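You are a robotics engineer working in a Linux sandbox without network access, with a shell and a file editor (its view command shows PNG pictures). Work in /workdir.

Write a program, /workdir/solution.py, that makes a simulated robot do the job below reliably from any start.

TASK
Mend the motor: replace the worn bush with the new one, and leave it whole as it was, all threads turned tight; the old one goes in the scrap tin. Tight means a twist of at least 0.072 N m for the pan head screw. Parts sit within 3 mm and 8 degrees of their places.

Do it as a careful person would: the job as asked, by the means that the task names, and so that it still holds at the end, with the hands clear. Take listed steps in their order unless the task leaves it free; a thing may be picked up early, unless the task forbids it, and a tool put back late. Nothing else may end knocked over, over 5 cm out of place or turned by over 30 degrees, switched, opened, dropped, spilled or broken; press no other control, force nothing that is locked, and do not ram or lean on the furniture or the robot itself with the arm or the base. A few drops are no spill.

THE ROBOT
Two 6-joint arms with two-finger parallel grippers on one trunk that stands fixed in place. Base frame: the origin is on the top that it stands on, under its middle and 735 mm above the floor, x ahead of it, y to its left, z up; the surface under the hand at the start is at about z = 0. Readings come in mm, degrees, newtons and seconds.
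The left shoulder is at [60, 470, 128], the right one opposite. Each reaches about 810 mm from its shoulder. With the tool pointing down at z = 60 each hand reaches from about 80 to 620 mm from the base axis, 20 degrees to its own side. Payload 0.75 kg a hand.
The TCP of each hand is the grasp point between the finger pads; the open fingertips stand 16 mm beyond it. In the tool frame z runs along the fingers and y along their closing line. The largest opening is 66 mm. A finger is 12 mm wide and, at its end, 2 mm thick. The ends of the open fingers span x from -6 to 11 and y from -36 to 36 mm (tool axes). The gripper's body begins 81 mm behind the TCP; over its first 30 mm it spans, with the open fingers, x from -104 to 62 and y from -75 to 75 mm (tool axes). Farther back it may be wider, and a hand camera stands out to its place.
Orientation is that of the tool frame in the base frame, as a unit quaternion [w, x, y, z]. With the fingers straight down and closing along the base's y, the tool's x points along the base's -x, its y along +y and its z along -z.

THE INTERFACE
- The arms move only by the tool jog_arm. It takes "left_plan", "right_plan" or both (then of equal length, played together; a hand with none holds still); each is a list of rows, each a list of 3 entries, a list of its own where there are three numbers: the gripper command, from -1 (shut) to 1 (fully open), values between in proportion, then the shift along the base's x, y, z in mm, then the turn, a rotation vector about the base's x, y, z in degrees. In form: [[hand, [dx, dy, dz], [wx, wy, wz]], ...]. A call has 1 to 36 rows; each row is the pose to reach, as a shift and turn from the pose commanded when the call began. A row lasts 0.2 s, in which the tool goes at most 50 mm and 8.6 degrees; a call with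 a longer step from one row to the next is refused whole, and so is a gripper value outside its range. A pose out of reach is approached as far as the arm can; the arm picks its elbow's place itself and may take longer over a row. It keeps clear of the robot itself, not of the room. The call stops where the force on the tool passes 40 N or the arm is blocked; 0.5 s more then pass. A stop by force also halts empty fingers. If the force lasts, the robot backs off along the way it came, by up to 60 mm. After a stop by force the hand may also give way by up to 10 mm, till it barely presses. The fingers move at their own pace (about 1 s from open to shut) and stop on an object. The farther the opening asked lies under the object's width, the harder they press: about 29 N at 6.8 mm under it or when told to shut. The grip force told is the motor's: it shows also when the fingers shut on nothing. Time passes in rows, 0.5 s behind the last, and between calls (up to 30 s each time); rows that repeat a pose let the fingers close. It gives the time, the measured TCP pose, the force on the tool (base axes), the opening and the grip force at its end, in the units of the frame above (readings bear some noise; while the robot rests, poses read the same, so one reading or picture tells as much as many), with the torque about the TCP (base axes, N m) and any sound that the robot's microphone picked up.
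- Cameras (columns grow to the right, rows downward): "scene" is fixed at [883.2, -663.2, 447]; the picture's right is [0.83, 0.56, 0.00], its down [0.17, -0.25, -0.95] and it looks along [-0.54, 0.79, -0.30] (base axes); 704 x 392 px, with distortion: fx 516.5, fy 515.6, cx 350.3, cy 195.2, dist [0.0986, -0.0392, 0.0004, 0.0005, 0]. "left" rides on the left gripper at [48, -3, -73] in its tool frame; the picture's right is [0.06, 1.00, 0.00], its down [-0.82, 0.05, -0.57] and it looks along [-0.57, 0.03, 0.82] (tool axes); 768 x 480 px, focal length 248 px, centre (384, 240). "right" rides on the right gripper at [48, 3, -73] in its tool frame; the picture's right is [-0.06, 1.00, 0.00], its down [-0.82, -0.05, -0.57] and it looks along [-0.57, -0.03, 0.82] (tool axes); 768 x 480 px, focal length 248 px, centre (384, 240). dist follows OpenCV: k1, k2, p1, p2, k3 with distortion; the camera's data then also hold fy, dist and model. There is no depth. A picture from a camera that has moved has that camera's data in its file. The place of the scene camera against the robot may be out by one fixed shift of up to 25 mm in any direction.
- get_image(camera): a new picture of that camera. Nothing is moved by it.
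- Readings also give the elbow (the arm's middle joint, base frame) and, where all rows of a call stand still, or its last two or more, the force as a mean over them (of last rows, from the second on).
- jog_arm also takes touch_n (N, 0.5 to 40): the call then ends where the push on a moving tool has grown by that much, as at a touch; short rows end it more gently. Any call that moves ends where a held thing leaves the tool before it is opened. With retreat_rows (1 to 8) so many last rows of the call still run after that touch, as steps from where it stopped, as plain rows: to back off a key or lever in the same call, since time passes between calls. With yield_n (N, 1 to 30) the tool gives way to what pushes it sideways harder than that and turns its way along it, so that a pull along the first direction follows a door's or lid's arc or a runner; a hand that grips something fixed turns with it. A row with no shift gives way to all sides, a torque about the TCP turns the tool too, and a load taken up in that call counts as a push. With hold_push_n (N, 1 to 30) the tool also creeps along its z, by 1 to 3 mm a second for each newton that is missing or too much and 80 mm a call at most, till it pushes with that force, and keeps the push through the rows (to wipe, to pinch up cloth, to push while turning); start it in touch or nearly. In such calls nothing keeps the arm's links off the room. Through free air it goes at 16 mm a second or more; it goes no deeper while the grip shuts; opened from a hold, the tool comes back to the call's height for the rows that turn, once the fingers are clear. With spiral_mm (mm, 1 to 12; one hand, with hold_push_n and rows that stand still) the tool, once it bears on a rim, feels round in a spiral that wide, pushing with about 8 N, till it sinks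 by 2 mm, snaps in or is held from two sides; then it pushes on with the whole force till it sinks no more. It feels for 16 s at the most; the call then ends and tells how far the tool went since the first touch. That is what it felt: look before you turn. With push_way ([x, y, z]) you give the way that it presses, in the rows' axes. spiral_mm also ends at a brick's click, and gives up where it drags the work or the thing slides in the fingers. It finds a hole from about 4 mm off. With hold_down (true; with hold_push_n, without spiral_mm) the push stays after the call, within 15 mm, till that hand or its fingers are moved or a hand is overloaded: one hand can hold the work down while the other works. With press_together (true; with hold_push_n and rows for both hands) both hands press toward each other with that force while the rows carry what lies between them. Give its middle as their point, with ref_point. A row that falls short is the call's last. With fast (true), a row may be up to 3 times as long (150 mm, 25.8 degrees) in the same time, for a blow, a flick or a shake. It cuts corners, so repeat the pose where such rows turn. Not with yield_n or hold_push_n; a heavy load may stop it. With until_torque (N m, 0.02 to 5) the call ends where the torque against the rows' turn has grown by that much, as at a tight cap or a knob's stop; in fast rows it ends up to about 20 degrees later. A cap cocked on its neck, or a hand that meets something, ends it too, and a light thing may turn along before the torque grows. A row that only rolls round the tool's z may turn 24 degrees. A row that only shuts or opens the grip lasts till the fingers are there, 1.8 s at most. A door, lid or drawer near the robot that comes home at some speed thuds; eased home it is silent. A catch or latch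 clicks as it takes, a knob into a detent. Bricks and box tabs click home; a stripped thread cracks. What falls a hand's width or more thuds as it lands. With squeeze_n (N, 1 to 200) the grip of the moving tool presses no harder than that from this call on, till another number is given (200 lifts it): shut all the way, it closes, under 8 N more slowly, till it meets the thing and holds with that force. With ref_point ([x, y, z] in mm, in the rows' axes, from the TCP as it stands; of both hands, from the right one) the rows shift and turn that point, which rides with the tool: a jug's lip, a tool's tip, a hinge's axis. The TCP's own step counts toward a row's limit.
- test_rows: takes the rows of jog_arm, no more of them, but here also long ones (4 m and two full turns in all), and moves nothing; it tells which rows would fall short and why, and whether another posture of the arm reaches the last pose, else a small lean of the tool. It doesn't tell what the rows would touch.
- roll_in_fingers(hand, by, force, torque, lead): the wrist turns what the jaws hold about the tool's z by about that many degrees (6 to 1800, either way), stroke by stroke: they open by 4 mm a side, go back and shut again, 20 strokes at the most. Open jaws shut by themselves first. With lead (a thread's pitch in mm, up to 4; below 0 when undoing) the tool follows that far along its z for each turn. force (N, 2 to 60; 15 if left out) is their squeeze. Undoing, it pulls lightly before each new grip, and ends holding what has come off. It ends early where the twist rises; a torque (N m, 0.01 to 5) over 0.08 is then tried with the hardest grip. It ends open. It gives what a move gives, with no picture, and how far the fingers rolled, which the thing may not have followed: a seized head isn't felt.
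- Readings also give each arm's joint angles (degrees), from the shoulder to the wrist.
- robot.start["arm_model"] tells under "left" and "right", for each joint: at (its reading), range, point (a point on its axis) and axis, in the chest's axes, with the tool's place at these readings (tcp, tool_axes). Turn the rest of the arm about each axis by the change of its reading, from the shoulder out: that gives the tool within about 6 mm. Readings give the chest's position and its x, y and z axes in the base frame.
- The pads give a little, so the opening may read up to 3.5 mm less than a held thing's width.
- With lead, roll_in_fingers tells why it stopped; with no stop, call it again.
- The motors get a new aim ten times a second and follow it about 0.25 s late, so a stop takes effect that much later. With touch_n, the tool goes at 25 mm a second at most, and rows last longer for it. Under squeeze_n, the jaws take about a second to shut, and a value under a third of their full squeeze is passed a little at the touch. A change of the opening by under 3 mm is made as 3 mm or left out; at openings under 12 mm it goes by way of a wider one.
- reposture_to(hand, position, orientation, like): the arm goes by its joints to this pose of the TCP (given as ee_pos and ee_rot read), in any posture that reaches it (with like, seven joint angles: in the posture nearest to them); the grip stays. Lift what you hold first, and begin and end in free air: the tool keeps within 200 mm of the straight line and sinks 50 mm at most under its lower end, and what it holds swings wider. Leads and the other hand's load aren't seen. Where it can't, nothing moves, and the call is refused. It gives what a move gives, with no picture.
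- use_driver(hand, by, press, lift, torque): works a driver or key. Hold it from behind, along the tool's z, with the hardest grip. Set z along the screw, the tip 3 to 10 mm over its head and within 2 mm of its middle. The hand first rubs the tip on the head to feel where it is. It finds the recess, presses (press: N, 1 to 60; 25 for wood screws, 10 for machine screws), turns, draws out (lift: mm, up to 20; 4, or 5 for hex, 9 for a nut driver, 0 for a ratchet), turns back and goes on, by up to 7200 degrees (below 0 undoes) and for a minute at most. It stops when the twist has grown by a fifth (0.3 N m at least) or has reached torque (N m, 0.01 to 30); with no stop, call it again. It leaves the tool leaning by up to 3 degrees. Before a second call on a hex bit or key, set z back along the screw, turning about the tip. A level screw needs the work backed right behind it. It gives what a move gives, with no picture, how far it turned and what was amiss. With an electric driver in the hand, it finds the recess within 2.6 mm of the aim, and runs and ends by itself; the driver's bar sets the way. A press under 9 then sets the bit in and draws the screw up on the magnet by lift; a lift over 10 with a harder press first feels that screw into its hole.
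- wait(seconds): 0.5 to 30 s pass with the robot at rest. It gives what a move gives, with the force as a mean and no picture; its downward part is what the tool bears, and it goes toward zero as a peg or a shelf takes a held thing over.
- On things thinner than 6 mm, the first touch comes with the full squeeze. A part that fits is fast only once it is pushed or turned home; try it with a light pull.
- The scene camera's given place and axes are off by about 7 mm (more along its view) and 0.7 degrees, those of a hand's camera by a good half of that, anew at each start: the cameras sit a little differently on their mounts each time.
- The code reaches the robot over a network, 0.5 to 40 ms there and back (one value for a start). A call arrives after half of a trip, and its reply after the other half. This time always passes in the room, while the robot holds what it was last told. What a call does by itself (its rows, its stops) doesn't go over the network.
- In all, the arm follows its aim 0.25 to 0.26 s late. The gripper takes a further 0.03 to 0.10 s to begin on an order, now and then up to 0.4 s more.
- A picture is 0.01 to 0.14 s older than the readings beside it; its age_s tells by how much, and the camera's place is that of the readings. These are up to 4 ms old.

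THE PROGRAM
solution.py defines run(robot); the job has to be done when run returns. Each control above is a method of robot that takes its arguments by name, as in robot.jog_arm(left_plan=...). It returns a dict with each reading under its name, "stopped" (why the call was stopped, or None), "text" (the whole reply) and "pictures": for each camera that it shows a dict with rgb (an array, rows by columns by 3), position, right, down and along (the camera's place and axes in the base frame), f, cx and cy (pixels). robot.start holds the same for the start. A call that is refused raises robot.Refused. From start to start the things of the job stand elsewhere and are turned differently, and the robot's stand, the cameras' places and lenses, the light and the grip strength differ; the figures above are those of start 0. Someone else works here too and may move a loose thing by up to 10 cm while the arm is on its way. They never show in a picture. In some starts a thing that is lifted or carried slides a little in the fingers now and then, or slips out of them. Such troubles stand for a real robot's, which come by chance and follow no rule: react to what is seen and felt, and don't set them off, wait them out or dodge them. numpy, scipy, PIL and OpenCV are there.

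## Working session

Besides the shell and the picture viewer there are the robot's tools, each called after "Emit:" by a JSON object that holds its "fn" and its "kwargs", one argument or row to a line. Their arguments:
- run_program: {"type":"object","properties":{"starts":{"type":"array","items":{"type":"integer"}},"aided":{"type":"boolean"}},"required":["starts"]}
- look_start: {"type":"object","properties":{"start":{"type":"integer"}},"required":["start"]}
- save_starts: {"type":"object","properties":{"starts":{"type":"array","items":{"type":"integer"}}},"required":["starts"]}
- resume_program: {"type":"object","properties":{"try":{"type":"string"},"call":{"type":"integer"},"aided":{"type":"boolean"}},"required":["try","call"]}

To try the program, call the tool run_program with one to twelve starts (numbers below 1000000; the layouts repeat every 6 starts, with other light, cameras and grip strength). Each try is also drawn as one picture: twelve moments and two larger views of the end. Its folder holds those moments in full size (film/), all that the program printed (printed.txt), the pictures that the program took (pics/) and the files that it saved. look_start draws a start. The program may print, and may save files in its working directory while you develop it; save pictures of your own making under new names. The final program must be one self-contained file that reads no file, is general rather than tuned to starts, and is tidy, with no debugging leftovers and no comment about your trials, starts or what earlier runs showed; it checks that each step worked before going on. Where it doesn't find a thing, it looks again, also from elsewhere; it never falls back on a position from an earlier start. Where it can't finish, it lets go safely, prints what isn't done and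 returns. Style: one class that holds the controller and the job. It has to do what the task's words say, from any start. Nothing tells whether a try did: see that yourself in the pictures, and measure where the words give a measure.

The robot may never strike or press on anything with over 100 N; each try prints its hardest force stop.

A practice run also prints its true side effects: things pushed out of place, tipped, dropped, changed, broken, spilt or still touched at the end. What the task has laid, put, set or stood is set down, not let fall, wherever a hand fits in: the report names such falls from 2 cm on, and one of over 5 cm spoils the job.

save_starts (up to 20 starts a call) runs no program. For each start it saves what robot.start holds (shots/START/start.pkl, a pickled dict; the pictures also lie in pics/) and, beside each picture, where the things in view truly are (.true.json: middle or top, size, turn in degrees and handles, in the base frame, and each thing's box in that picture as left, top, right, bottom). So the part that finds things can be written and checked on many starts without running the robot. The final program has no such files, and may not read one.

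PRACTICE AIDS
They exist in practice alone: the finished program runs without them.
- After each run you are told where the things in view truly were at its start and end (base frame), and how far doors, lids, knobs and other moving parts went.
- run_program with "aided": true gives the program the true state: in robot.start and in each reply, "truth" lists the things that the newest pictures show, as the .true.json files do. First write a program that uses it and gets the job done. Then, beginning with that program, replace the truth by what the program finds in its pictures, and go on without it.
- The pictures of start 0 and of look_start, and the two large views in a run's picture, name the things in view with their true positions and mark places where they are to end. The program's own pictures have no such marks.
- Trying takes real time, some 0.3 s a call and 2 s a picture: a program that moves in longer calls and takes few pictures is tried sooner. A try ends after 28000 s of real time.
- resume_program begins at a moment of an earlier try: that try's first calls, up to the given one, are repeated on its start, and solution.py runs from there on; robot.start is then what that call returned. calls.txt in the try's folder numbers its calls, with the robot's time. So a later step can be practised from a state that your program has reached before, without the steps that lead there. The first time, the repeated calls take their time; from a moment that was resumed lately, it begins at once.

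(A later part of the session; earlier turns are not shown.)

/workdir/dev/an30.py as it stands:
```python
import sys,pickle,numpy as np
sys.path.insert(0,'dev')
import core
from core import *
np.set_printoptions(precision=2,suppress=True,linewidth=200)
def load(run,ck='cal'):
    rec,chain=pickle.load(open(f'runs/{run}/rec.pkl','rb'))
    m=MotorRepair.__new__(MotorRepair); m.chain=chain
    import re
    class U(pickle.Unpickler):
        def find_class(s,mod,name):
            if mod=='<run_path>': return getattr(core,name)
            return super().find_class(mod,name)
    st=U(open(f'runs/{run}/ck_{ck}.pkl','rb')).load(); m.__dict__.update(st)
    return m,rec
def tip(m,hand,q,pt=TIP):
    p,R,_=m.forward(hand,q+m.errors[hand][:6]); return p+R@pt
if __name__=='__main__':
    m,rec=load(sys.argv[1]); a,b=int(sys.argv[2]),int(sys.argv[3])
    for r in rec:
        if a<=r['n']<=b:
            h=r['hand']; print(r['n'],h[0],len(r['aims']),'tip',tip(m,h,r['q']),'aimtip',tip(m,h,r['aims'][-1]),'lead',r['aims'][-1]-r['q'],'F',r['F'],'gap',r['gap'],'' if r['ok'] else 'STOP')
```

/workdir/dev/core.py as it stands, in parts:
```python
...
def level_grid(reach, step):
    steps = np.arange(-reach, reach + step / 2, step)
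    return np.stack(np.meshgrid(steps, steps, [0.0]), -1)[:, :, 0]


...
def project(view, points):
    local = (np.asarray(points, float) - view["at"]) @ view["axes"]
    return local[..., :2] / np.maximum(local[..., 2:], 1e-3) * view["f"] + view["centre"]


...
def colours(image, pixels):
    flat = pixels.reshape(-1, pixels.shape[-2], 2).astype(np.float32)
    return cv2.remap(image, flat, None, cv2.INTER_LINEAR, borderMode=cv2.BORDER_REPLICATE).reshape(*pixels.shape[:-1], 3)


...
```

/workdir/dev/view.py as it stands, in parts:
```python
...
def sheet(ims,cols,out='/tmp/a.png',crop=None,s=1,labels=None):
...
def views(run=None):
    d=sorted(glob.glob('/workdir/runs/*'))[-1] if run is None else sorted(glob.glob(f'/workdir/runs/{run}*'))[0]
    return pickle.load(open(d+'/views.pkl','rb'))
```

```bash
cd /workdir; sed -n 1310,1710p dev/core.py; cat dev/devtools.py; cat dev/full.py
```

```text
        (origin, first), last = self.pose(hand, cap.top), about_z(self.cap_yaw(hand, top)) @ cap.axes.T
        self.bring(hand, cap.top, [(np.r_[origin[:2], CAP_CLEAR_Z], first), (np.r_[top[:2], CAP_CLEAR_Z], last), (top, last)])
        return last

    def locate_cap(self, hand):
        """Finds the cap on the board: from close above where it was left, else from higher up and all round.
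        Gives its top's middle and its yaw."""
        level = BOARD_Z + CAP_HEIGHT
        near = np.r_[self.places[BOSS][:2], level]
        search = self.views_round(hand, near)
        while True:
            if near is not None and np.linalg.norm(near[:2] - self.motor[:2]) > 120:
                self.set_gap(hand, BOSS.opening)
                self.go_over(hand, near + 65 * UP, CAP_LEAN, CAP_ROLL)
                found = self.find_cap(self.look(hand), level, near)
                if found is not None and abs(found[0][2] - level) < 12:
                    self.places[BOSS] = np.r_[found[0][:2], BOARD_Z]
                    return np.r_[found[0][:2], level], self.cap_yaw(hand, near, found[1])
            view = next(search, None)
            if view is None:
                raise Unfinished("the cap was not found standing on the board")
            found = self.find_cap(view, level)
            near = None if found is None else np.r_[found[0][:2], level]

    def sight_cap_from_above(self, hand):
        for gap, short in ((BOSS.opening, 0), (FULL_GAP, 25), (FULL_GAP, 50)):
            self.set_gap(hand, gap)
            self.go_over(hand, self.on_shaft(SHAFT_Z + 20) + polar(short, bearing(self.shoulder[hand] - self.motor[:3])), CAP_LEAN, CAP_ROLL)
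            found = self.sight_cap(hand)
            if found:
                break
        return found

    def lift_cap(self, hand):
        """Lifts the cap off the motor, its loose screws hanging in it; if the motor hangs on, undoes them further.
        Gives how the cap is held, or None if it is not on the motor."""
        for _ in range(4):
            found = self.sight_cap_from_above(hand)
            if found is None:
                return None
            cap = self.grip_cap(hand, found[0], self.cap_yaw(hand, self.motor[:3], found[1]))
            if cap is None:
                continue
            top, axes = self.pose(hand, cap.top)
            self.glide(hand, top + 16 * UP, axes, cap.top, step=3, free=False)
            self.log("cap lift", self.pose(hand, cap.top)[0] - top, self.reading[hand + "_ft_force"])
            if self.pose(hand, cap.top)[0][2] < top[2] + 11:
                self.glide(hand, top - UP, axes, cap.top, step=3, free=False)
                self.let_go(hand)
                for angle in SCREW_ANGLES:
                    self.spin_screw(hand, angle, -1, 500, THREAD_LENGTH - 1)
            elif self.draw_off(hand, cap.top, about_z(self.motor[3]) @ cap.axes.T, CAP_CLEAR_Z - 6):
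                return cap
        raise Unfinished("the cap does not come off")

    def stand_cap(self, hand, cap):
        top = self.beside_motor(LAYOUT[BOSS]) + CAP_HEIGHT * UP
        self.land(hand, top, self.carry_cap(hand, cap, top + 12 * UP), cap.top)

    def park_cap(self, hand):
        """Takes the cap from the motor, or from wherever it has got to, and sees that it stands on its place."""
        for _ in range(6):
            with suppress(Slipped):
                cap = self.is_at_shaft(BOSS) and self.lift_cap(hand)
                if not cap:
                    top, yaw = self.locate_cap(hand)
                    if np.linalg.norm(self.places[BOSS] - self.beside_motor(LAYOUT[BOSS])) < 18:
                        return top
                    cap = self.grip_cap(hand, top, yaw)
                if cap:
                    self.stand_cap(hand, cap)
        raise Unfinished("the cap could not be laid out")

    def take_cap_off(self, hand):
        self.places[BOSS] = self.on_shaft(BOARD_Z)
        self.park_cap(hand)

    def locate_screw(self, hand):
        """Finds a screw on the board: on the hand's free place, else all round. Gives how it lies, or None."""
        near = self.beside_motor(STAGE[hand]) - polar(35, STAGE_HEADING)
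        search = self.views_round(hand, self.beside_motor((20, -190)))
        found = self.find_screw(self.look_down(hand, near, 160), near, 75)
        while True:
            if found and self.lean_for(hand, found[0], CAP_ROLL, 13.0) == 13.0:
                found = self.find_screw(self.look_down(hand, found[0], 160), found[0], 24)
                if found:
                    return found
            view = next(search, None)
            if view is None:
                return None
            found = self.find_screw(view, np.r_[view["tcp"][:2], BOARD_Z], 130)

    def insert_screw(self, hand, ground, axis, hole):
        """Takes a staged screw by its head and hangs it in a hole of the parked cap."""
        if not self.grasp_aslant(hand, SCREW_HEAD, ground, axis):
            return
        axis = unit(self.pose(hand)[1].T @ (axis + 0.17 * UP) * [1, 0, 1])
        tip = self.in_tool(hand, ground + SCREW_HEAD.radius * UP) * [1, 0, 1] - (SCREW_LENGTH + 2) * axis
        self.log("screw in hand", tip, axis, self.gap(hand))
        self.look(hand)
        axes = self.upright(hand, axis, hole, CAP_ROLL)
        self.poise(hand, hole, axes)
        found = self.find_cap(self.look(hand), hole[2], self.places[BOSS])
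        if found is not None:
            hole = min(found[0] + polar(SCREW_CIRCLE, SCREW_ANGLES) @ found[1].T, key=lambda each: np.linalg.norm(each - hole))
        self.glide(hand, hole + 4 * UP, axes, tip, step=8, free=False)
        self.settle(hand, hole + 3 * UP, axes, tip, within=0.5, height=1.5, tries=10)
        self.look(hand)
        if self.press_down(hand, hole - 4 * UP, axes, tip, hole[2] - 2, (0.8, 1.3, 1.8, 2.3)):
            self.press_down(hand, hole - 10 * UP, axes, tip, hole[2] - 7, (0.8, 1.3))
        self.let_go(hand)

    def restore_screws(self, hand):
        """Sees that a screw hangs in each hole of the parked cap, and puts back any that has been thrown out."""
        slots = cycle((0, 30, 60, 90))
        for _ in range(20):
            with suppress(Slipped):
                near = self.places[BOSS] + CAP_HEIGHT * UP
                view = self.look_down(hand, near, 145)
                found = self.find_cap(view, near[2], near)
                if found is None or np.linalg.norm(found[0] - near) > 12:
                    self.park_cap(hand)
                    continue
                holes, score, stray = self.survey_cap(view, *found[:2])
                if not holes:
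                    return
                lying = None if score > 0.25 else self.locate_screw(hand)
                if lying and self.is_staged(hand, *lying):
                    self.insert_screw(hand, *lying, holes[0])
                elif lying or score > 0.05:
                    self.move_to_stage(hand, SCREW_HEAD, *(lying or stray), next(slots))
                else:
                    break
        raise Unfinished("a screw that fell out of the cap could not be put back")

    def screw_heads(self, view, feet, axis):
        """How far each screw's head is seen from where it is expected, and whether it was seen at all."""
        offsets, shares = [], []
        for foot in feet:
            fits = [self.fit_ring(view, SCREW_HEAD, foot + start, [1.5, 1.5, 0.01, 0.01, 0.01], axis)
                    for start in np.r_[[[0, 0, 0]], polar(1.3, [0, 120, 240])]]
            seen, _, share = max(fits, key=lambda fit: fit[2])
            offsets.append(seen - foot)
            shares.append(share)
        self.log("heads", np.array(offsets)[:, :2].round(1).tolist(), np.array(shares))
        return np.array(offsets), np.array(shares) > 0.7

    def screw_tips(self, view, cap):
        """The middle and axes of the tips of the screws that hang in the cap's wide holes, in the tool's frame."""
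        top, axes = view["tcp"] + view["tool"] @ cap.top, view["tool"] @ cap.axes
        holes = polar(SCREW_CIRCLE, SCREW_ANGLES)
        offsets, seen = self.screw_heads(view, top + holes @ axes.T, axes[:, 2])
        offsets = offsets @ axes * seen[:, None] * [1, 1, 0]

        def misses(values):
            return np.linalg.norm(offsets - np.r_[values[:2], 0] - np.radians(values[2]) * np.cross(UP, holes), axis=1) * seen

        values = least_squares(lambda v: np.r_[misses(v) ** 2, 0.05 * v], np.zeros(3)).x
        self.log("pattern", values, misses(values))
        return cap.top + cap.axes @ np.r_[values[:2], -SCREW_LENGTH], cap.axes @ about_z(values[2])

    def watch_cap(self, hand):
        """Brings a hand's camera level with the cap, where it sees all four screws against the room, and looks."""
        side = self.motor[3] + 90 * np.sign(self.shoulder[hand][1])
        axes = leaning(side + 210, 80)
        camera = self.motor[:3] + polar(135, side, 11)
        self.set_gap(hand, 4)
        self.glide(hand, camera - 70 * axes[:, 2] + 30 * UP, axes, CAMERA_AT[hand], step=20)
        self.glide(hand, camera, axes, CAMERA_AT[hand], step=10)
        self.settle(hand, camera, axes, CAMERA_AT[hand], within=2.0, height=1.5, tries=8)
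        return self.look(hand)

    def stop_watching(self, hand):
        place = self.pose(hand, CAMERA_AT[hand])[0]
        self.glide(hand, self.pose(hand)[0] + polar(80, bearing(place - self.motor[:3]), 40))
        self.glide(hand, self.resting_place(hand), self.attitude(hand, self.resting_place(hand)))

    def dip_cap(self, hand, tips, pattern):
        """Lowers the cap by the smallest taps of the shoulder till its screws reach into the posts.
        While their tips are still clear, the wrist keeps them over the holes."""
        rest, eagerness = self.aim[hand].copy(), 0.5
        for _ in range(30):
            middle, axes = self.pose(hand, tips)
            levels = middle[2] + polar(SCREW_CIRCLE, SCREW_ANGLES) @ (axes @ pattern)[2]
            self.log("tap", eagerness, middle - self.on_shaft(POST_Z), wrap(bearing(axes @ pattern[:, 0]) - self.motor[3]), np.ptp(levels))
            if levels.max() < POST_Z - 2.6:
                return
            joints = self.joints[hand]
            if levels.min() > POST_Z:
                position, _, jacobian = self.forward(hand, joints + self.errors[hand][:6])
                lever = jacobian[:3, 3:] + np.radians(np.cross(jacobian[3:, 3:].T, middle - position)).T
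                miss = np.r_[self.motor[:2] - middle[:2], wrap(self.motor[3] - bearing(axes @ pattern[:, 0]))]
                rest[3:] += 0.4 * np.linalg.solve(np.r_[lever[:2], jacobian[5:, 3:]], miss)
            rest[1] = joints[1] + (self.band(hand, joints) + self.band_shift[hand]).mean(0)[1]
            self.send(hand, [np.r_[rest[0], self.height_tap(hand, -eagerness), rest[2:]], rest.copy()])
            sunk = middle[2] - self.pose(hand, tips)[0][2]
            eagerness += 0.5 * (int(sunk < 0.5) - int(sunk > 1.8))

    def head_heights(self, hand, cap, empty):
        """How high each screw stands over the held cap: seen from the side, by what it hides of an empty view.
        Also gives the places of their holes."""
        view = self.look(empty["hand"])
        now, room = (cv2.GaussianBlur(np.log(each["rgb"] + 25), (0, 0), 0.7) for each in (view, empty))
        now -= np.median((now - room)[np.abs(room.mean(2) - 4.9) < 0.5], axis=0)
        darkest, brightest = cv2.erode(room, None), cv2.dilate(room, None)
        top, axes = self.pose(hand, cap.top)
        holes = top + polar(SCREW_CIRCLE, SCREW_ANGLES) @ (axes @ cap.axes).T
        across, levels = unit(np.cross(UP, top - view["at"])), np.arange(0, 11, 0.25)

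        def hidden(middle, half_width):
            cut = middle + np.arange(-half_width, half_width + 0.1, 0.25)[:, None] * across + levels[:, None, None] * UP
            seen, behind = colours(now, project(view, cut)), project(empty, cut - view["at"] + empty["at"])
            change = np.maximum(seen - colours(brightest, behind), colours(darkest, behind) - seen).max(2)
            return (change > 0.12).astype(np.float32)

        boss = np.where(np.abs(np.arange(-19, 19.1, 0.25)) < 16.5, 1.0, -1.0)
        aside = np.correlate(hidden(top, 25)[levels > 7].mean(0) - 0.5, boss).argmax() / 4 - 6
        heights = [np.max(levels * (cv2.blur(hidden(hole + aside * across, 3.5), (9, 3)).max(1) > 0.6)) for hole in holes]
        self.log("heights", np.array(heights), holes[:, 2] - CAP_Z, aside)
        return np.array(heights), holes

    def enter_screws(self, hand, cap, empty):
        """Dips the cap till each screw is in its post; one that has missed it is pushed up and stands proud.
        Gives how the cap is held, or None."""
        for _ in range(3):
            view = self.look(hand)
            cap = self.cap_in_hand(view, cap)
            tips, pattern = self.screw_tips(view, cap)
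            self.settle(hand, self.on_shaft(POST_Z + 5.5), about_z(self.motor[3]) @ pattern.T, tips, within=0.9, height=2.0, angle=1.3)
            hanging, holes = self.head_heights(hand, cap, empty)
            unraised = hanging[np.linalg.norm(holes - empty["at"], axis=1).argsort()[:2]].min()
            self.dip_cap(hand, tips, pattern)
            heights, holes = self.head_heights(hand, cap, empty)
            seats = holes[:, 2] + heights - unraised
            entered, missed = np.maximum(holes[:, 2], CAP_Z + THREAD_LENGTH), POST_Z + SCREW_LENGTH
            self.log("VERDICT", seats - entered, missed - entered)
            if np.all((seats > holes[:, 2] - 2) & (seats < (entered + missed) / 2 + 0.2)):
                return cap
            self.send(hand, [np.r_[self.aim[hand][0], self.height_tap(hand, 7), self.aim[hand][2:]]])
        return None

    def work_cap_down(self, hand, cap):
        """Stirs the held cap, lightly at first and then bearing on it, till its skirt drops over the motor's rim."""
        axes, limit = about_z(self.motor[3]) @ cap.axes.T, CAP_Z + 0.7
        self.press_down(hand, self.on_shaft(CAP_Z - 3), axes, cap.top, limit, (0.6, 1.0))
        for step in range(24):
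            self.log("working", self.pose(hand, cap.top)[0] - self.on_shaft(CAP_Z), self.reading[hand + "_ft_force"])
            if self.pose(hand, cap.top)[0][2] < limit:
                return
            self.follow(hand, [(self.on_shaft(CAP_Z - 4) + polar(1.4 + step / 20, 45 * step), axes)], cap.top, free=False)

    def seat_cap(self, hand, cap):
        """Works the cap home, lets go and looks whether it sits low and level."""
        for _ in range(4):
            if cap:
                with suppress(Slipped):
                    self.work_cap_down(hand, cap)
                    self.let_go(hand)
            found = self.sight_cap_from_above(hand)
            if found is not None and found[0][2] < CAP_Z + 1.0 and np.linalg.norm(turn_of(found[1])[:2]) < 1.1:
                return
            cap = self.grip_cap(hand, self.motor[:3], self.motor[3])
        raise Unfinished("the cap does not go home")

    def lower_cap(self, hand, helper, cap):
        """Lowers the held cap over the shaft while the other hand's camera watches its screws enter their posts.
        Gives how the cap is held then, or None if they did not."""
        try:
            empty = self.watch_cap(helper)
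            cap = self.cap_in_hand(self.look(hand), cap)
            self.glide(hand, self.on_shaft(CAP_Z + 21), about_z(self.motor[3]) @ cap.axes.T, cap.top, step=8, free=False)
            return self.enter_screws(hand, cap, empty)
        finally:
            self.stop_watching(helper)

    def put_cap_on(self, hand, helper):
        """Takes the cap from the board and seats it on the motor, with each screw in its post."""
        for attempt in range(6):
            with suppress(Slipped):
                if attempt:
                    self.park_cap(hand)
                self.restore_screws(hand)
                self.set_gap(hand, BOSS.opening)
                self.sight_shaft(hand, CAP_LEAN, CAP_ROLL)
                cap = self.grip_cap(hand, *self.locate_cap(hand))
                if cap is None:
                    continue
                axes = self.carry_cap(hand, cap, self.on_shaft(CAP_CLEAR_Z))
                entered = self.lower_cap(hand, helper, cap)
                if entered:
                    return self.seat_cap(hand, entered)
                if self.draw_off(hand, cap.top, axes, CAP_CLEAR_Z - 6):
                    self.stand_cap(hand, cap)
        raise Unfinished("the cap's screws could not be brought into their posts")

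    # ---------------------------------------------------------------- survey

    def find_motor(self):
        for x, y in LOOKOUTS:
            self.travel("right", np.array([x, y, SAFE_Z]), 8.0, 0.0)
            found = self.find_cap(self.look("right"), CAP_Z)
            self.log("lookout", x, y, None if found is None else (found[0], len(found[2])))
            if found is not None and len(found[2]) >= 20:
                return np.r_[found[0][:2], CAP_Z, bearing(found[1][:, 0])]
        raise Unfinished("the motor was not found")

    def learn_arm(self, hand, motor):
        """Calibrates an arm from its fingertips over the bare board and from views of the cap."""
        side = np.sign(self.shoulder[hand][1])
        for dx, dy, z in ((-40, 200, 90), (-20, 240, 70), (-60, 170, 70), (0, 200, 110), (-50, 260, 60), (-30, 180, 130)):
            place = np.r_[motor[:2] + [dx, side * (dy - 20 * (side + 1))], z]
            self.travel(hand, np.r_[place[:2], max(z, self.pose(hand)[0][2])], 0.0, 0.0)
            self.travel(hand, place, 0.0, 0.0)
            view = self.look(hand)
            corners = self.find_fingertips(view)
            self.log("fingertips", hand, corners is not None)
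            if corners is not None:
                break
        else:
            raise Unfinished(f"the {hand} camera does not make out the fingertips")
        self.wood[hand] = np.median(hue(tones(view, np.r_[view["tcp"][:2], BOARD_Z] + level_grid(15, 3))), (0, 1))
        fingertips, sightings = [(view, corners)], []
        self.calibrate(hand, fingertips, sightings, motor)
        self.rise(hand, SAFE_Z, step=25.0)
        back = unit((self.shoulder[hand] - motor[:3]) * [1, 1, 0])
        for short, height, lean, roll in CAP_VIEWS[hand]:
            self.travel(hand, motor[:3] + short * back + height * UP, lean, roll)
            view = self.look(hand)
            found = self.find_cap(view, CAP_Z, motor[:3])
            self.log("  vents", None if found is None else len(found[2]))
            if found is not None:
                sightings.append((view, found[2], found[3]))
                motor = self.calibrate(hand, fingertips, sightings, motor)
        if len(sightings) < 4:
            raise Unfinished(f"the {hand} camera does not make out the cap")
        return motor

    def survey(self):
        """Calibrates both arms on the motor, and swings them about their bases till they agree on its place."""
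        for hand in HANDS:
            self.fix_aim(hand)
        self.withdraw("left")
        right = self.learn_arm("right", self.find_motor())
        self.withdraw("right")
        left = self.learn_arm("left", right)
        self.withdraw("left")
        arms = {"left": left[:3] - self.shoulder["left"], "right": right[:3] - self.shoulder["right"]}
        swings = np.degrees(np.linalg.solve(np.c_[np.cross(UP, arms["left"]), np.cross(arms["right"], UP)][:2], (right - left)[:2]))
        for hand, swing in zip(HANDS, swings):
            self.errors[hand][0] += swing * self.chain[hand]["axes"][0, 2]
        self.motor = np.r_[self.shoulder["right"] + about_z(swings[1]) @ arms["right"], right[3] + swings[1]]
        self.log("SURVEY", swings, self.motor)

    # ---------------------------------------------------------------- the job

    def steps(self):
        """The job in its order: what each step is called, its method and its arguments."""
        screws = list(enumerate(SCREW_ANGLES, 1))
        return [
            ("find the motor", self.survey),
            *((f"undo screw {number}", self.undo_screw, "right", angle) for number, angle in screws),
            ("take the cap off", self.take_cap_off, "right"),
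            *((f"take the {ring.name} off", self.take_off, "right", ring) for ring in (SLINGER, RETAINER, FELT, WORN_BUSH)),
            ("make way for the left hand", self.withdraw, "right"),
            ("put the worn bush in the scrap tin", self.scrap, "left", WORN_BUSH),
            ("fetch the new bush", self.hand_over, "left", NEW_BUSH),
            *((f"put the {ring.name} on", self.put_on, "right", ring) for ring in (NEW_BUSH, FELT, RETAINER, SLINGER)),
            ("put the cap on", self.put_cap_on, "right", "left"),
            *((f"tighten screw {number}", self.tighten_screw, "right", angle) for number, angle in screws),
            ("take the hand away", self.withdraw, "right")]

    def stand_down(self, hand):
        """Lowers what a hand holds till it bears on something, lets go of it and withdraws."""
        try:
            if self.load[hand]:
                place, lean = self.pose(hand)[0], self.lean_and_roll(hand)[0]
                for z in np.arange(place[2] - 6, BOARD_Z - 6, -6):
                    self.travel(hand, np.r_[place[:2], z], lean, step=3, free=False)
                    if self.pose(hand)[0][2] > z + 7:
                        break
            self.let_go(hand, self.gap(hand) + 10)
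            self.withdraw(hand)
        except (Unfinished, self.robot.Refused) as reason:
            print(f"The {hand} hand is not clear: {reason}.")

    def mend(self):
        steps = self.steps()
        for done, (_, method, *arguments) in enumerate(steps):
            try:
                method(*arguments)
            except (Unfinished, self.robot.Refused) as reason:
                for hand in HANDS:
                    self.stand_down(hand)
                print(f"Stopped: {reason}. Not done: {'; '.join(step[0] for step in steps[done:])}.")
                return
        print("The new bush is in, the motor is whole with its screws tight, and the worn bush is in the scrap tin.")


def run(robot):
    MotorRepair(robot).mend()


import pickle, time, traceback, glob
np.set_printoptions(precision=2, suppress=True, linewidth=220)
class Counted:
    def __init__(s, r): s.r=r; s.n=0; s.start=r.start; s.Refused=r.Refused; s.truth=None; s.f=None
    def __getattr__(s, k):
        f=getattr(s.r,k)
        def g(**kw):
            o=f(**kw); s.n+=1
            if o.get('truth'): s.truth=o['truth']
            return o
        return g
class Dev(MotorRepair):
    def __init__(s, robot, resume=None):
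        s.lf=open('log.txt','w'); s.snaps=0; s.views=[]; s.rec=[]; s.t0=time.time(); s.verbose=False
        r=Counted(robot)
        if resume:
            st=pickle.load(open(resume,'rb')); r.n=st.pop('n'); s.__dict__.update(st); s.robot=r; s.load={h:None for h in HANDS}; s.places={q:st.get('places',{})[q.name] for q in (SLINGER,FELT,RETAINER,WORN_BUSH,NEW_BUSH,BOSS,SCREW_HEAD) if q.name in st.get('places',{})}
        else: super().__init__(r)
    def log(s,*a):
        if not s.verbose and isinstance(a[0],str) and a[0].startswith('  '): return
        print(f'[{s.robot.n} {s.reading["t"]:.0f}s]',*[round(float(x),2) if isinstance(x,(float,np.floating)) else x for x in a],file=s.lf,flush=True)
    def note(s,reply):
        o=super().note(reply)
        if 'heard' in reply.get('text',''): s.log('HEARD',reply['text'].partition('heard:')[2].split('\n')[0],reply.get('heard'))
        return o
    def send(s,hand,aims,gaps=None,**o):
        q0=s.joints[hand].copy(); a0=s.aim[hand].copy(); ok=super().send(hand,aims,gaps,**o); r=s.reading
        s.rec.append(dict(hand=hand,q0=q0,a0=a0,aims=np.array(aims),q=s.joints[hand].copy(),F=r[hand+'_ft_force'],M=r[hand+'_moment'],t=r['t'],ok=ok,n=s.robot.n,gap=s.gap(hand))); return ok
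    def look(s,hand):
        v=super().look(hand); v['id']=len(s.views)
        s.views.append(dict(v,rgb=v['rgb'].astype(np.uint8),n=s.robot.n,truth=s.robot.truth,motor=None if s.motor is None else s.motor.copy(),errors=s.errors[hand].copy())); s.log('view',v['id'],hand,'tip',v['tcp']+v['tool']@TIP,'gap',v['gap']); return v
    def tr(s,*names):
        T=s.robot.truth
        if isinstance(T,dict): T=T.get('things',T)
        return [(t['name'][-8:],t.get('centre'),t.get('yaw'),t.get('tilt')) for t in (T or []) if any(n in t['name'] for n in names) and 'centre' in t]
    def screw_heads_(s,view,feet,axis):
        s.log('true heads',[(t['centre'],t['tilt']) for t in s.robot.truth or [] if ('head' in t['name'] or 'cap' in t['name']) and 'centre' in t]); return super().screw_heads(view,feet,axis)
    def st(s,h,tag=''):
        o=s.reading; p,R=s.pose(h)
        s.log(tag,'tip',p,'z',R[:,2],'q',s.joints[h],'F',o[h+'_ft_force'],'M',o[h+'_moment'],'gap',o[h+'_finger_gap'],o[h+'_gripper_force'],o['stopped'] or '')
    def extra(s):
        return ' | '.join(l for l in s.reading['text'].split('\n') if not l.startswith(('left_','right_','t:','chest')))
    def checkpoint(s,name):
        st={k:v for k,v in s.__dict__.items() if k not in('robot','lf','views','t0','verbose','rec','load')}; st['n']=s.robot.n
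        st['reading']={k:v for k,v in s.reading.items() if k!='pictures'}
        st={k:({kk.name:vv for kk,vv in v.items()} if k=='places' else v) for k,v in st.items()}
        pickle.dump(st,open(f'ck_{name}.pkl','wb')); s.log('CHECKPOINT',name,'call',s.robot.n)
    def guarded(s,f):
        try: f()
        except Exception: s.log(traceback.format_exc())
        s.log('real',time.time()-s.t0); pickle.dump(s.views,open('views.pkl','wb')); pickle.dump((s.rec,s.chain),open('rec.pkl','wb'))
def heads(s):
    T=[t for t in s.robot.truth or [] if 'centre' in t]
    cap=[t for t in T if 'end cap' in t['name']]; H=[t for t in T if 'head' in t['name']]
    out=[]
    for a in SCREW_ANGLES:
        h=[t for t in H if abs(wrap(bearing(np.array(t['centre'])-[430,-50,0])-a))<30]
        out.append((h[0]['centre'][2],h[0]['tilt']) if h else None)
    return [(t['centre'],t['tilt']) for t in cap],out
class D2(Dev):
    offs=[]
    def head_heights(s,hand,cap,empty):
        h=super().head_heights(hand,cap,empty); s.views[-1].update(cap=s.pose(hand,cap.top)[0],capaxes=s.pose(hand)[1]@cap.axes,empty=empty['id'],heights=h[0]); s.log('TRUE',heads(s)); return h
    def screw_tips(s,view,cap):
        t,p=super().screw_tips(view,cap)
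        if s.offs:
            o=s.offs.pop(0); t=t+p@np.array(o); s.log('OFFSET',o)
        return t,p
def T(s,*n):
    return [(t['name'][-8:],t['centre'],t['tilt']) for t in s.robot.truth or [] if any(k in t['name'] for k in n) and 'centre' in t]
NAMES='cal u225 u45 u315 u135 capoff off0 off1 off2 off3 way scrap swap on0 on1 on2 on3 capon t225 t45 t315 t135 end'.split()
def go(s):
    steps=s.steps()
    if not hasattr(s,'step'): s.step=0
    while s.step<len(steps):
        name=NAMES[s.step]; _,f,*a=steps[s.step]; f(*a); s.step+=1; s.checkpoint(name)
        s.log('TRUTH',T(s,'head','cap','customer') if name[0] in 'cute' else T(s,'bush','felt','retainer','slinger','customer'))
RESUME=None
def run(robot):
    s=D2(robot,RESUME); s.guarded(lambda: go(s))
```

Emit:
{"fn": "resume_program", "kwargs": {
  "try": "057_start105",
  "call": 628,
  "aided": true
}}

```text
start 105: the program ran to its end; ended at 1864 s after 459 calls; force stops 2, the hardest at 48 N; side effects: none; picture: runs/060_start105/film.png
truly, at the start (base frame, mm): new bush middle [480.0, 100.0, 22.0], turned 90.0 degrees; vented end cap middle [430.0, -50.0, 104.0], turned 90.0 degrees; pan head screw middle [405.0, -75.0, 110.0], turned 90.0 degrees; pan head screw middle [455.0, -75.0, 110.0], turned 90.0 degrees; pan head screw middle [455.0, -24.0, 110.0], turned 90.0 degrees; scrap tin top [390.0, 250.0, 16.0], turned 90.0 degrees; motor leaflet middle [180.0, -73.0, 133.0], turned 88.0 degrees; customer motor middle [415.0, -50.0, 87.0], turned 90.0 degrees; scrap tin middle [390.0, 250.0, 23.0], turned 90.0 degrees; motor service board middle [460.0, -50.0, 19.0], turned 90.0 degrees; service screwdriver middle [560.0, 240.0, 27.0], turned -90.0 degrees
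truly, at the end (base frame, mm): new bush middle [480.0, 100.0, 22.0], turned 90.0 degrees; oil felt ring middle [370.0, -330.0, 16.0], turned 69.0 degrees; oil slinger middle [373.0, -199.0, 16.0], turned 75.0 degrees; vented end cap middle [498.0, -311.0, 42.0], turned 61.0 degrees; bush retainer middle [380.0, -266.0, 27.0], turned 75.0 degrees; pan head screw middle [487.0, -277.0, 48.0], turned -8.0 degrees; pan head screw middle [462.0, -185.0, 15.0], turned 113.0 degrees; pan head screw middle [493.0, -190.0, 15.0], turned 85.0 degrees; pan head screw middle [541.0, -251.0, 15.0], turned -46.0 degrees; worn bush middle [338.0, 46.0, 22.0], turned 102.0 degrees; scrap tin top [390.0, 250.0, 16.0], turned 90.0 degrees; scrap tin middle [390.0, 250.0, 23.0], turned 90.0 degrees; customer motor middle [414.0, -49.0, 87.0], turned 91.0 degrees; motor service board middle [460.0, -50.0, 19.0], turned 90.0 degrees; service screwdriver middle [560.0, 240.0, 27.0], turned -90.0 degrees; motor leaflet middle [180.0, -73.0, 133.0], turned 88.0 degrees
```

```bash
cd /workdir; ./L 260 | head -230
```

```text
[628 1140s] ===== parked
[649 1161s] settled 0 [ 0.11 -0.94 -1.62 -0.19  0.36 -0.12]
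[650 1162s] settled 0 [-0.25 -0.14  0.28  0.04  0.19 -0.3 ]
[653 1164s] cap in hand [ 0.01 -0.41 -0.31] [-0.42 -0.13 -0.19] 25
[654 1167s] brought [ 0.14 -1.01  1.07]
[655 1168s] brought [ 0.86 -1.6  -0.65]
[656 1170s] brought [-0.62 -0.8  -0.67]
[657 1172s] set down cap's boss [ 0.5  -0.14 -0.08] [-1.1, 1.2, 5.2]
[661 1175s] LEFT cap's boss []
[679 1188s] CHECKPOINT parked call 679
[679 1188s] ===== screws
[683 1190s] hole 0.45 0.18 0.13
[683 1190s] hole 1.9 0.01 0.0
[683 1190s] hole 0.59 0.51 0.16
[683 1190s] hole 0.62 0.36 0.0
[683 1190s] stray 0.62 [ 11.79 -31.83   0.38] 21.57
[688 1202s] settled 0 [ 0.36  0.3   2.03 -0.12 -0.12  0.29]
[689 1203s] settled 0 [ 0.2  -0.05  0.81  0.07 -0.04 -0.2 ]
[690 1204s] GRASP MISSED screw head 2.4
[698 1217s] hole 0.5 0.15 0.14
[698 1217s] hole 1.88 0.01 0.0
[698 1217s] hole 0.94 0.33 0.2
[698 1217s] hole 0.56 0.4 0.0
[698 1217s] stray 0.63 [ 11.92 -31.38   0.37] -2.54
[703 1229s] settled 0 [-0.86  0.81 -0.2   0.23 -0.11 -0.08]
[707 1233s] settled 3 [-0.18  0.89 -0.03  0.19  0.27 -0.06]
[708 1234s] GRASP MISSED screw head 2.7
[716 1247s] hole 0.3 0.18 0.15
[716 1247s] hole 1.91 0.01 0.0
[716 1247s] hole 0.85 0.37 0.19
[716 1247s] hole 0.63 0.33 0.0
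[716 1247s] stray 0.77 [ 10.8  -31.42   0.33] -14.6
[721 1260s] settled 0 [-0.36  0.5   0.34  0.15 -0.17  0.12]
[723 1262s] settled 1 [-0.83  0.26  0.82 -0.46  0.38  0.07]
[724 1262s] GRASP MISSED screw head 2.4
[732 1276s] hole 0.46 0.17 0.11
[732 1276s] hole 1.91 0.01 0.0
[732 1276s] hole 1.0 0.34 0.18
[732 1276s] hole 0.64 0.4 0.0
[732 1276s] stray 0.64 [ 12.1  -32.12   0.37] -26.68
[737 1289s] settled 0 [0.08 0.92 0.28 0.26 0.06 0.02]
[742 1294s] settled 4 [-0.1   0.17 -0.46  0.24  0.08  0.05]
[743 1295s] GRASP MISSED screw head 2.4
[751 1309s] hole 0.35 0.19 0.12
[751 1309s] hole 1.82 0.02 0.0
[751 1309s] hole 0.71 0.35 0.17
[751 1309s] hole 0.8 0.43 0.0
[751 1309s] stray 0.66 [ 11.9  -32.53   0.28] -42.68
[756 1322s] settled 0 [-0.03  0.44  0.63 -0.    0.09  0.35]
[757 1324s] settled 0 [ 0.07  0.78  0.51 -0.02  0.08  0.4 ]
[758 1324s] GRASP MISSED screw head 2.4
[766 1339s] hole 0.33 0.19 0.11
[766 1339s] hole 1.9 0.02 0.0
[766 1339s] hole 0.75 0.21 0.13
[766 1339s] hole 0.67 0.38 0.0
[766 1339s] stray 0.56 [ 10.07 -33.86   0.29] -58.77
[772 1353s] settled 0 [ 0.31  0.19  1.19  0.11 -0.04  0.23]
[773 1355s] settled 0 [-0.23  0.38 -0.22  0.11  0.01  0.16]
[774 1356s] GRASP MISSED screw head 2.4
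[783 1371s] hole 0.46 0.19 0.11
[783 1371s] hole 1.79 0.02 0.0
[783 1371s] hole 0.7 0.27 0.09
[783 1371s] hole 0.83 0.48 0.0
[783 1371s] stray 0.58 [  4.04 -22.77   0.2 ] 116.65
[789 1386s] settled 0 [ 1.1   0.2  -0.2  -0.15 -0.08  0.01]
[792 1389s] settled 2 [-0.11  0.07 -0.5   0.45 -0.04 -0.17]
[798 1397s] brought [ 0.97 -3.11 -0.75]
[799 1399s] set down screw head [-0.81  0.33 -0.07] [-3.5, -1.9, 7.3]
[803 1402s] LEFT screw head [('ad screw', [482.0, -276.0, 48.0], -2.0, 0), ('ad screw', [454.0, -318.0, 56.0], 107.0, 52), ('ad screw', [492.0, -190.0, 15.0], 85.0, 80), ('ad screw', [507.0, -287.0, 56.0], -158.0, 80)]
[809 1414s] hole 0.47 0.16 0.11
[809 1414s] hole 1.97 0.01 0.0
[809 1414s] hole 1.99 0.02 0.0
[809 1414s] hole 0.62 0.46 0.0
[809 1414s] stray 0.54 [-44.11  -3.66  -0.09] 148.5
[814 1427s] settled 0 [-0.07  0.58  0.51  0.08 -0.17 -0.06]
[815 1428s] settled 0 [-0.66  0.19  0.03  0.12 -0.24 -0.1 ]
[821 1436s] brought [ 0.39 -1.79 -0.57]
[822 1437s] set down screw head [-1.    0.88  1.15] [-2.7, -0.9, 7.1]
[826 1440s] LEFT screw head [('ad screw', [461.0, -185.0, 15.0], 113.0, 80), ('ad screw', [492.0, -190.0, 15.0], 85.0, 80), ('ad screw', [506.0, -288.0, 56.0], -159.0, 80)]
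[832 1453s] hole 1.39 0.02 0.0
[832 1453s] hole 1.97 0.02 0.0
[832 1453s] hole 1.95 0.02 0.0
[832 1453s] hole 0.67 0.54 0.0
[832 1453s] stray 0.53 [-34.72 -29.2    0.18] 116.09
[838 1468s] settled 0 [ 0.39  0.38  0.14 -0.15  0.    0.09]
[840 1470s] settled 1 [-0.03 -0.79  0.29  0.23  0.06 -0.04]
[841 1471s] GRASP MISSED screw head 0.0
[850 1487s] hole 1.36 0.01 0.0
[850 1487s] hole 1.87 0.02 0.0
[850 1487s] hole 1.97 0.02 0.0
[850 1487s] hole 0.73 0.49 0.0
[850 1487s] stray 0.45 [-28.52 -35.3    0.31] -23.88
[856 1501s] settled 1 [-0.69 -0.4  -0.32 -0.17  0.58 -0.08]
[857 1502s] settled 0 [ 0.75  0.21  0.72  0.03 -0.08 -0.05]
[858 1503s] GRASP MISSED screw head 0.0
[866 1517s] hole 1.27 0.01 0.0
[866 1517s] hole 1.96 0.01 0.0
[866 1517s] hole 1.96 0.02 0.0
[866 1517s] hole 0.77 0.48 0.0
[866 1517s] stray 0.42 [-28.43 -35.39   0.38] -19.76
[871 1530s] settled 0 [ 0.66  1.62  0.42  0.2  -0.12  0.25]
[875 1534s] settled 3 [-0.18  0.1  -0.55  0.08  0.43 -0.15]
[876 1535s] GRASP MISSED screw head 0.0
[884 1549s] hole 1.27 0.01 0.0
[884 1549s] hole 1.82 0.02 0.0
[884 1549s] hole 1.89 0.03 0.0
[884 1549s] hole 0.67 0.49 0.0
[884 1549s] stray 0.44 [-28.65 -35.81   0.32] -23.73
[889 1562s] settled 0 [-0.47  0.48  0.8  -0.12  0.1   0.08]
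[890 1563s] settled 0 [-0.34  0.35  0.31  0.28  0.14 -0.08]
[891 1564s] GRASP MISSED screw head 0.0
[899 1578s] hole 1.3 0.01 0.0
[899 1578s] hole 1.88 0.02 0.0
[899 1578s] hole 1.89 0.03 0.0
[899 1578s] hole 0.72 0.4 0.0
[899 1578s] stray 0.45 [-34.46 -29.95   0.34] 116.19
[905 1593s] settled 0 [ 0.03  0.99  0.27  0.13 -0.1   0.41]
[910 1598s] settled 4 [-0.44 -0.06 -0.05  0.1   0.3  -0.06]
[911 1599s] GRASP MISSED screw head 0.0
[920 1615s] hole 1.34 0.02 0.0
[920 1615s] hole 1.91 0.01 0.0
[920 1615s] hole 1.91 0.02 0.0
[920 1615s] hole 0.82 0.45 0.0
[920 1615s] stray 0.48 [-27.8  -36.2    0.38] -27.81
[925 1628s] settled 0 [-0.13  1.37  0.17  0.23  0.21 -0.2 ]
[926 1629s] settled 0 [-0.67  0.36  0.9  -0.16 -0.07  0.28]
[927 1630s] GRASP MISSED screw head 0.0
[935 1644s] hole 1.37 0.01 0.0
[935 1644s] hole 1.99 0.02 0.0
[935 1644s] hole 2.0 0.02 0.0
[935 1644s] hole 0.81 0.47 0.0
[935 1644s] stray 0.56 [-34.37 -28.86   0.26] 116.26
[941 1658s] settled 0 [ 0.42 -0.49  0.59  0.33 -0.16  0.07]
[942 1659s] settled 0 [ 0.1   0.53  0.83  0.31 -0.13  0.1 ]
[943 1660s] GRASP MISSED screw head 0.0
[952 1676s] hole 1.33 0.01 0.0
[952 1676s] hole 1.93 0.02 0.0
[952 1676s] hole 1.97 0.02 0.0
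[952 1676s] hole 0.84 0.48 0.0
[952 1676s] stray 0.28 [-17.92  10.88  -0.15] -139.29
[971 1700s] UNSETTLED 14 [-0.35 -1.12 -5.37  0.17 -1.12  0.12]
[980 1709s] STOP stopped in row 2 (right hand): the force on the tool passed its limit at 43 N (the readings are from after the stop); the commanded pose is now the measured one
[982 1710s] GRASP MISSED screw head 0.0
[990 1723s] hole 1.31 0.02 0.0
[990 1723s] hole 1.82 0.02 0.0
[990 1723s] hole 1.93 0.01 0.0
[990 1723s] hole 0.8 0.48 0.0
[990 1723s] stray 0.29 [ 8.1  27.53 -0.23] 136.65
[995 1736s] settled 0 [ 0.54 -1.09 -0.17 -0.09  0.06  0.01]
[1004 1745s] UNSETTLED 8 [-1.66 -4.31 -6.15 -0.97  1.66 -0.34]
[1006 1748s] STOP stopped in row 6 (right hand): the held thing left the tool; the commanded pose is now the measured one
[1007 1749s] SLIPPED screw head [ 523.48 -285.99  183.11] 0.0
[1011 1752s] LEFT screw head [('ad screw', [486.0, -277.0, 48.0], -7.0, 0), ('ad screw', [462.0, -185.0, 15.0], 113.0, 80), ('ad screw', [493.0, -190.0, 15.0], 85.0, 80), ('ad screw', [540.0, -251.0, 15.0], -46.0, 80)]
[1016 1763s] hole 1.32 0.01 0.0
[1016 1763s] hole 1.95 0.01 0.0
[1016 1763s] hole 1.9 0.03 0.0
[1016 1763s] hole 0.85 0.43 0.0
[1016 1763s] stray 0.27 [-18.1   11.61  -0.15] -143.49
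[1035 1787s] UNSETTLED 14 [-1.22  0.07 -5.24  0.48 -0.13  0.15]
[1043 1795s] STOP stopped in row 2 (right hand): the force on the tool passed its limit at 48 N (the readings are from after the stop); the commanded pose is now the measured one
[1045 1797s] GRASP MISSED screw head 0.0
[1053 1809s] hole 1.3 0.02 0.0
[1053 1809s] hole 1.86 0.01 0.0
[1053 1809s] hole 1.89 0.02 0.0
[1053 1809s] hole 0.5 0.47 0.0
[1053 1809s] stray 0.28 [-33.81 -32.12   0.26] 88.53
[1058 1818s] settled 0 [ 0.16 -0.35  0.16 -0.09 -0.14  0.2 ]
[1059 1819s] settled 0 [ 0.07  0.07  0.11  0.36 -0.1  -0.17]
[1060 1820s] GRASP MISSED screw head 0.0
[1068 1831s] hole 1.36 0.01 0.0
[1068 1831s] hole 1.88 0.02 0.0
[1068 1831s] hole 1.83 0.02 0.0
[1068 1831s] hole 0.63 0.42 0.0
[1068 1831s] stray 0.37 [-33.18 -32.31   0.17] -19.93
[1073 1843s] settled 0 [-0.1  -0.23  0.17 -0.11  0.08  0.02]
[1075 1845s] settled 1 [ 0.46  0.29  0.78 -0.16  0.04 -0.18]
[1076 1846s] GRASP MISSED screw head 0.0
[1078 1849s] Traceback (most recent call last):
  File "solution.py", line 1771, in trial
    try: f()
         ~^^
  File "solution.py", line 1784, in <lambda>
    trial(s,'screws',lambda:s.restore_screws('right'))
                            ~~~~~~~~~~~~~~~~^^^^^^^^^
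  File "solution.py", line 1443, in restore_screws
    raise Unfinished("a screw that fell out of the cap could not be put back")
<run_path>.Unfinished: a screw that fell out of the cap could not be put back

[1082 1854s] CHECKPOINT screws call 1082
[1087 1864s] TRUTH [(' end cap', [498.0, -311.0, 42.0], 61.0, 0), ('ad screw', [487.0, -277.0, 48.0], -8.0, 0), ('ad screw', [462.0, -185.0, 15.0], 113.0, 80), ('ad screw', [493.0, -190.0, 15.0], 85.0, 80), ('ad screw', [541.0, -251.0, 15.0], -46.0, 80)]
[1087 1864s] real 441.91
```

```bash
cd /workdir; cat dev/view.py; cat dev/an34.py
```

```text
import pickle,sys,numpy as np,cv2,glob
def load(run):
    d=glob.glob(f'/workdir/runs/{int(run):03d}_*')[0] if str(run).isdigit() else run
    return pickle.load(open(d+'/log.pkl','rb'))
def pics(run,name=None): return [e for e in load(run) if e['tag']=='pic' and (name is None or e['name']==name)]
def sheet(ims,cols,out='/tmp/a.png',crop=None,s=1,labels=None):
    L=[]
    for i,im in enumerate(ims):
        if crop: im=im[crop[1]:crop[3],crop[0]:crop[2]]
        if s!=1: im=cv2.resize(im,None,fx=s,fy=s,interpolation=cv2.INTER_CUBIC if s>1 else cv2.INTER_AREA)
        im=np.ascontiguousarray(im)
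        cv2.putText(im,str(labels[i] if labels else i),(4,14),0,0.45,(0,255,0),1)
        L.append(im)
    h=max(i.shape[0] for i in L); w=max(i.shape[1] for i in L)
    W=np.zeros((h*((len(L)+cols-1)//cols),w*min(cols,len(L)),3),np.uint8)
    for i,im in enumerate(L): W[(i//cols)*h:(i//cols)*h+im.shape[0],(i%cols)*w:(i%cols)*w+im.shape[1]]=im
    cv2.imwrite(out,W[:,:,::-1])
def views(run=None):
    d=sorted(glob.glob('/workdir/runs/*'))[-1] if run is None else sorted(glob.glob(f'/workdir/runs/{run}*'))[0]
    return pickle.load(open(d+'/views.pkl','rb'))
import sys,time; sys.path.insert(0,'dev')
from view import *
from core import *
import an30,core
np.set_printoptions(precision=2,suppress=True,linewidth=200)
def setup(run,ck):
    V=[dict(v,rgb=v['rgb'].astype(np.float32)) for v in pickle.load(open(f'runs/{run}/views.pkl','rb'))]; m,_=an30.load(run,ck)
    names={q.name:q for q in (SLINGER,FELT,RETAINER,WORN_BUSH,NEW_BUSH,BOSS,SCREW_HEAD)}
    m.places={names[k]:v for k,v in m.places.items()}
    if getattr(m,'parked_cap',None) is not None and BOSS not in m.places: m.places[BOSS]=np.r_[m.parked_cap[:2],12]
    if not hasattr(m,'wood'):
        m.wood={}
        for h in HANDS:
            c=[u for u in V if u['hand']==h and (u['tcp'][2]<150)][0]
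            m.wood[h]=np.median(hue(tones(c,np.r_[c['tcp'][:2],12]+level_grid(15,3))),(0,1))
    m.log=lambda *a: None if str(a[0]).startswith('  ') else print('   ',*[round(float(x),2) if isinstance(x,(float,np.floating)) else x for x in a])
    return m,V
if __name__=='__main__':
    m,V=setup('059_start113','off0')
    for k in range(33,39):
        v=V[k]; t=time.time(); print(k,m.find_ring(v,RETAINER,*((np.array([375.,-270,12]),25) if k in(33,35) else (np.r_[v['tcp'][:2],12],150))),round(time.time()-t,1))
    m,V=setup('057_start105','way'); print(m.wood,m.places)
    v=V[31]; f=m.find_cap(v,53,m.places[BOSS]); print(m.survey_cap(v,*f[:2]))
    v=V[34]; t=time.time(); print(m.find_screw(v,np.r_[v['tcp'][:2],12],130),time.time()-t)
```

```bash
cd /workdir; cat > /tmp/s.py <<'E'
import sys; sys.path.insert(0,'dev')
from view import *
from core import *
V=views('060')
ims=[];lab=[]
for v in V:
    h=v['at'][2]
    if abs(h-198)<8 and v['gap']>60:
        g=np.array([498,-311,53.])+level_grid(64,0.25)
        im=colours(v['rgb'].astype(np.float32),project(v,g))[::-1]
        ims.append(im.astype(np.uint8)); lab.append(f"{v['id']} n{v['n']}")
print(len(V),lab)
sel=[3,6,12,13,14,15]
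sheet([ims[i] for i in sel],3,labels=[lab[i] for i in sel])
for i in sel[:1]:
    pass
for v in V[:12]: print(v['id'],v['n'],[(t['centre'],t['yaw'],t['tilt']) for t in v['truth'] or [] if 'head' in t['name'] and 'centre' in t])
E
python3 /tmp/s.py
```

```text
34 ['0 n633', '1 n637', '2 n641', '7 n671', '8 n675', '9 n679', '10 n683', '11 n698', '12 n716', '13 n732', '14 n751', '15 n766', '16 n783', '18 n809', '20 n832', '21 n850', '22 n866', '23 n884', '24 n899', '25 n920', '26 n935', '27 n952', '28 n990', '30 n1016', '31 n1053', '32 n1068', '33 n1087']
0 633 [([453.0, -247.0, 48.0], 8.0, 0), ([435.0, -296.0, 56.0], 124.0, 49), ([484.0, -313.0, 56.0], 83.0, 80), ([480.0, -254.0, 56.0], -148.0, 80)]
1 637 [([453.0, -247.0, 48.0], 8.0, 0), ([435.0, -296.0, 56.0], 124.0, 49), ([484.0, -313.0, 56.0], 83.0, 80), ([480.0, -254.0, 56.0], -148.0, 80)]
2 641 [([453.0, -247.0, 48.0], 8.0, 0), ([435.0, -296.0, 56.0], 124.0, 49), ([484.0, -313.0, 56.0], 83.0, 80), ([480.0, -254.0, 56.0], -148.0, 80)]
3 647 [([453.0, -247.0, 48.0], 8.0, 0), ([435.0, -296.0, 56.0], 124.0, 49), ([484.0, -313.0, 56.0], 83.0, 80), ([480.0, -254.0, 56.0], -148.0, 80)]
4 653 [([434.0, -297.0, 56.0], 122.0, 51), ([484.0, -314.0, 56.0], 82.0, 80), ([480.0, -255.0, 56.0], -148.0, 80)]
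5 661 [([483.0, -275.0, 48.0], -1.0, 0), ([457.0, -321.0, 56.0], 113.0, 50), ([502.0, -346.0, 56.0], 73.0, 80), ([508.0, -287.0, 56.0], -158.0, 80)]
6 665 [([483.0, -275.0, 48.0], -1.0, 0), ([457.0, -321.0, 56.0], 113.0, 50), ([502.0, -346.0, 56.0], 73.0, 80), ([508.0, -287.0, 56.0], -158.0, 80)]
7 671 [([483.0, -275.0, 48.0], -1.0, 0), ([457.0, -321.0, 56.0], 113.0, 50), ([502.0, -346.0, 56.0], 73.0, 80), ([508.0, -287.0, 56.0], -158.0, 80)]
8 675 [([483.0, -275.0, 48.0], -1.0, 0), ([457.0, -321.0, 56.0], 113.0, 50), ([502.0, -346.0, 56.0], 73.0, 80), ([508.0, -287.0, 56.0], -158.0, 80)]
9 679 [([483.0, -275.0, 48.0], -1.0, 0), ([457.0, -321.0, 56.0], 113.0, 50), ([502.0, -346.0, 56.0], 73.0, 80), ([508.0, -287.0, 56.0], -158.0, 80)]
10 683 [([483.0, -275.0, 48.0], -1.0, 0), ([457.0, -321.0, 56.0], 113.0, 50), ([502.0, -346.0, 56.0], 73.0, 80), ([508.0, -287.0, 56.0], -158.0, 80)]
11 698 [([483.0, -275.0, 48.0], -1.0, 0), ([456.0, -320.0, 56.0], 113.0, 50), ([501.0, -344.0, 56.0], 76.0, 80), ([508.0, -286.0, 56.0], -158.0, 80)]
```

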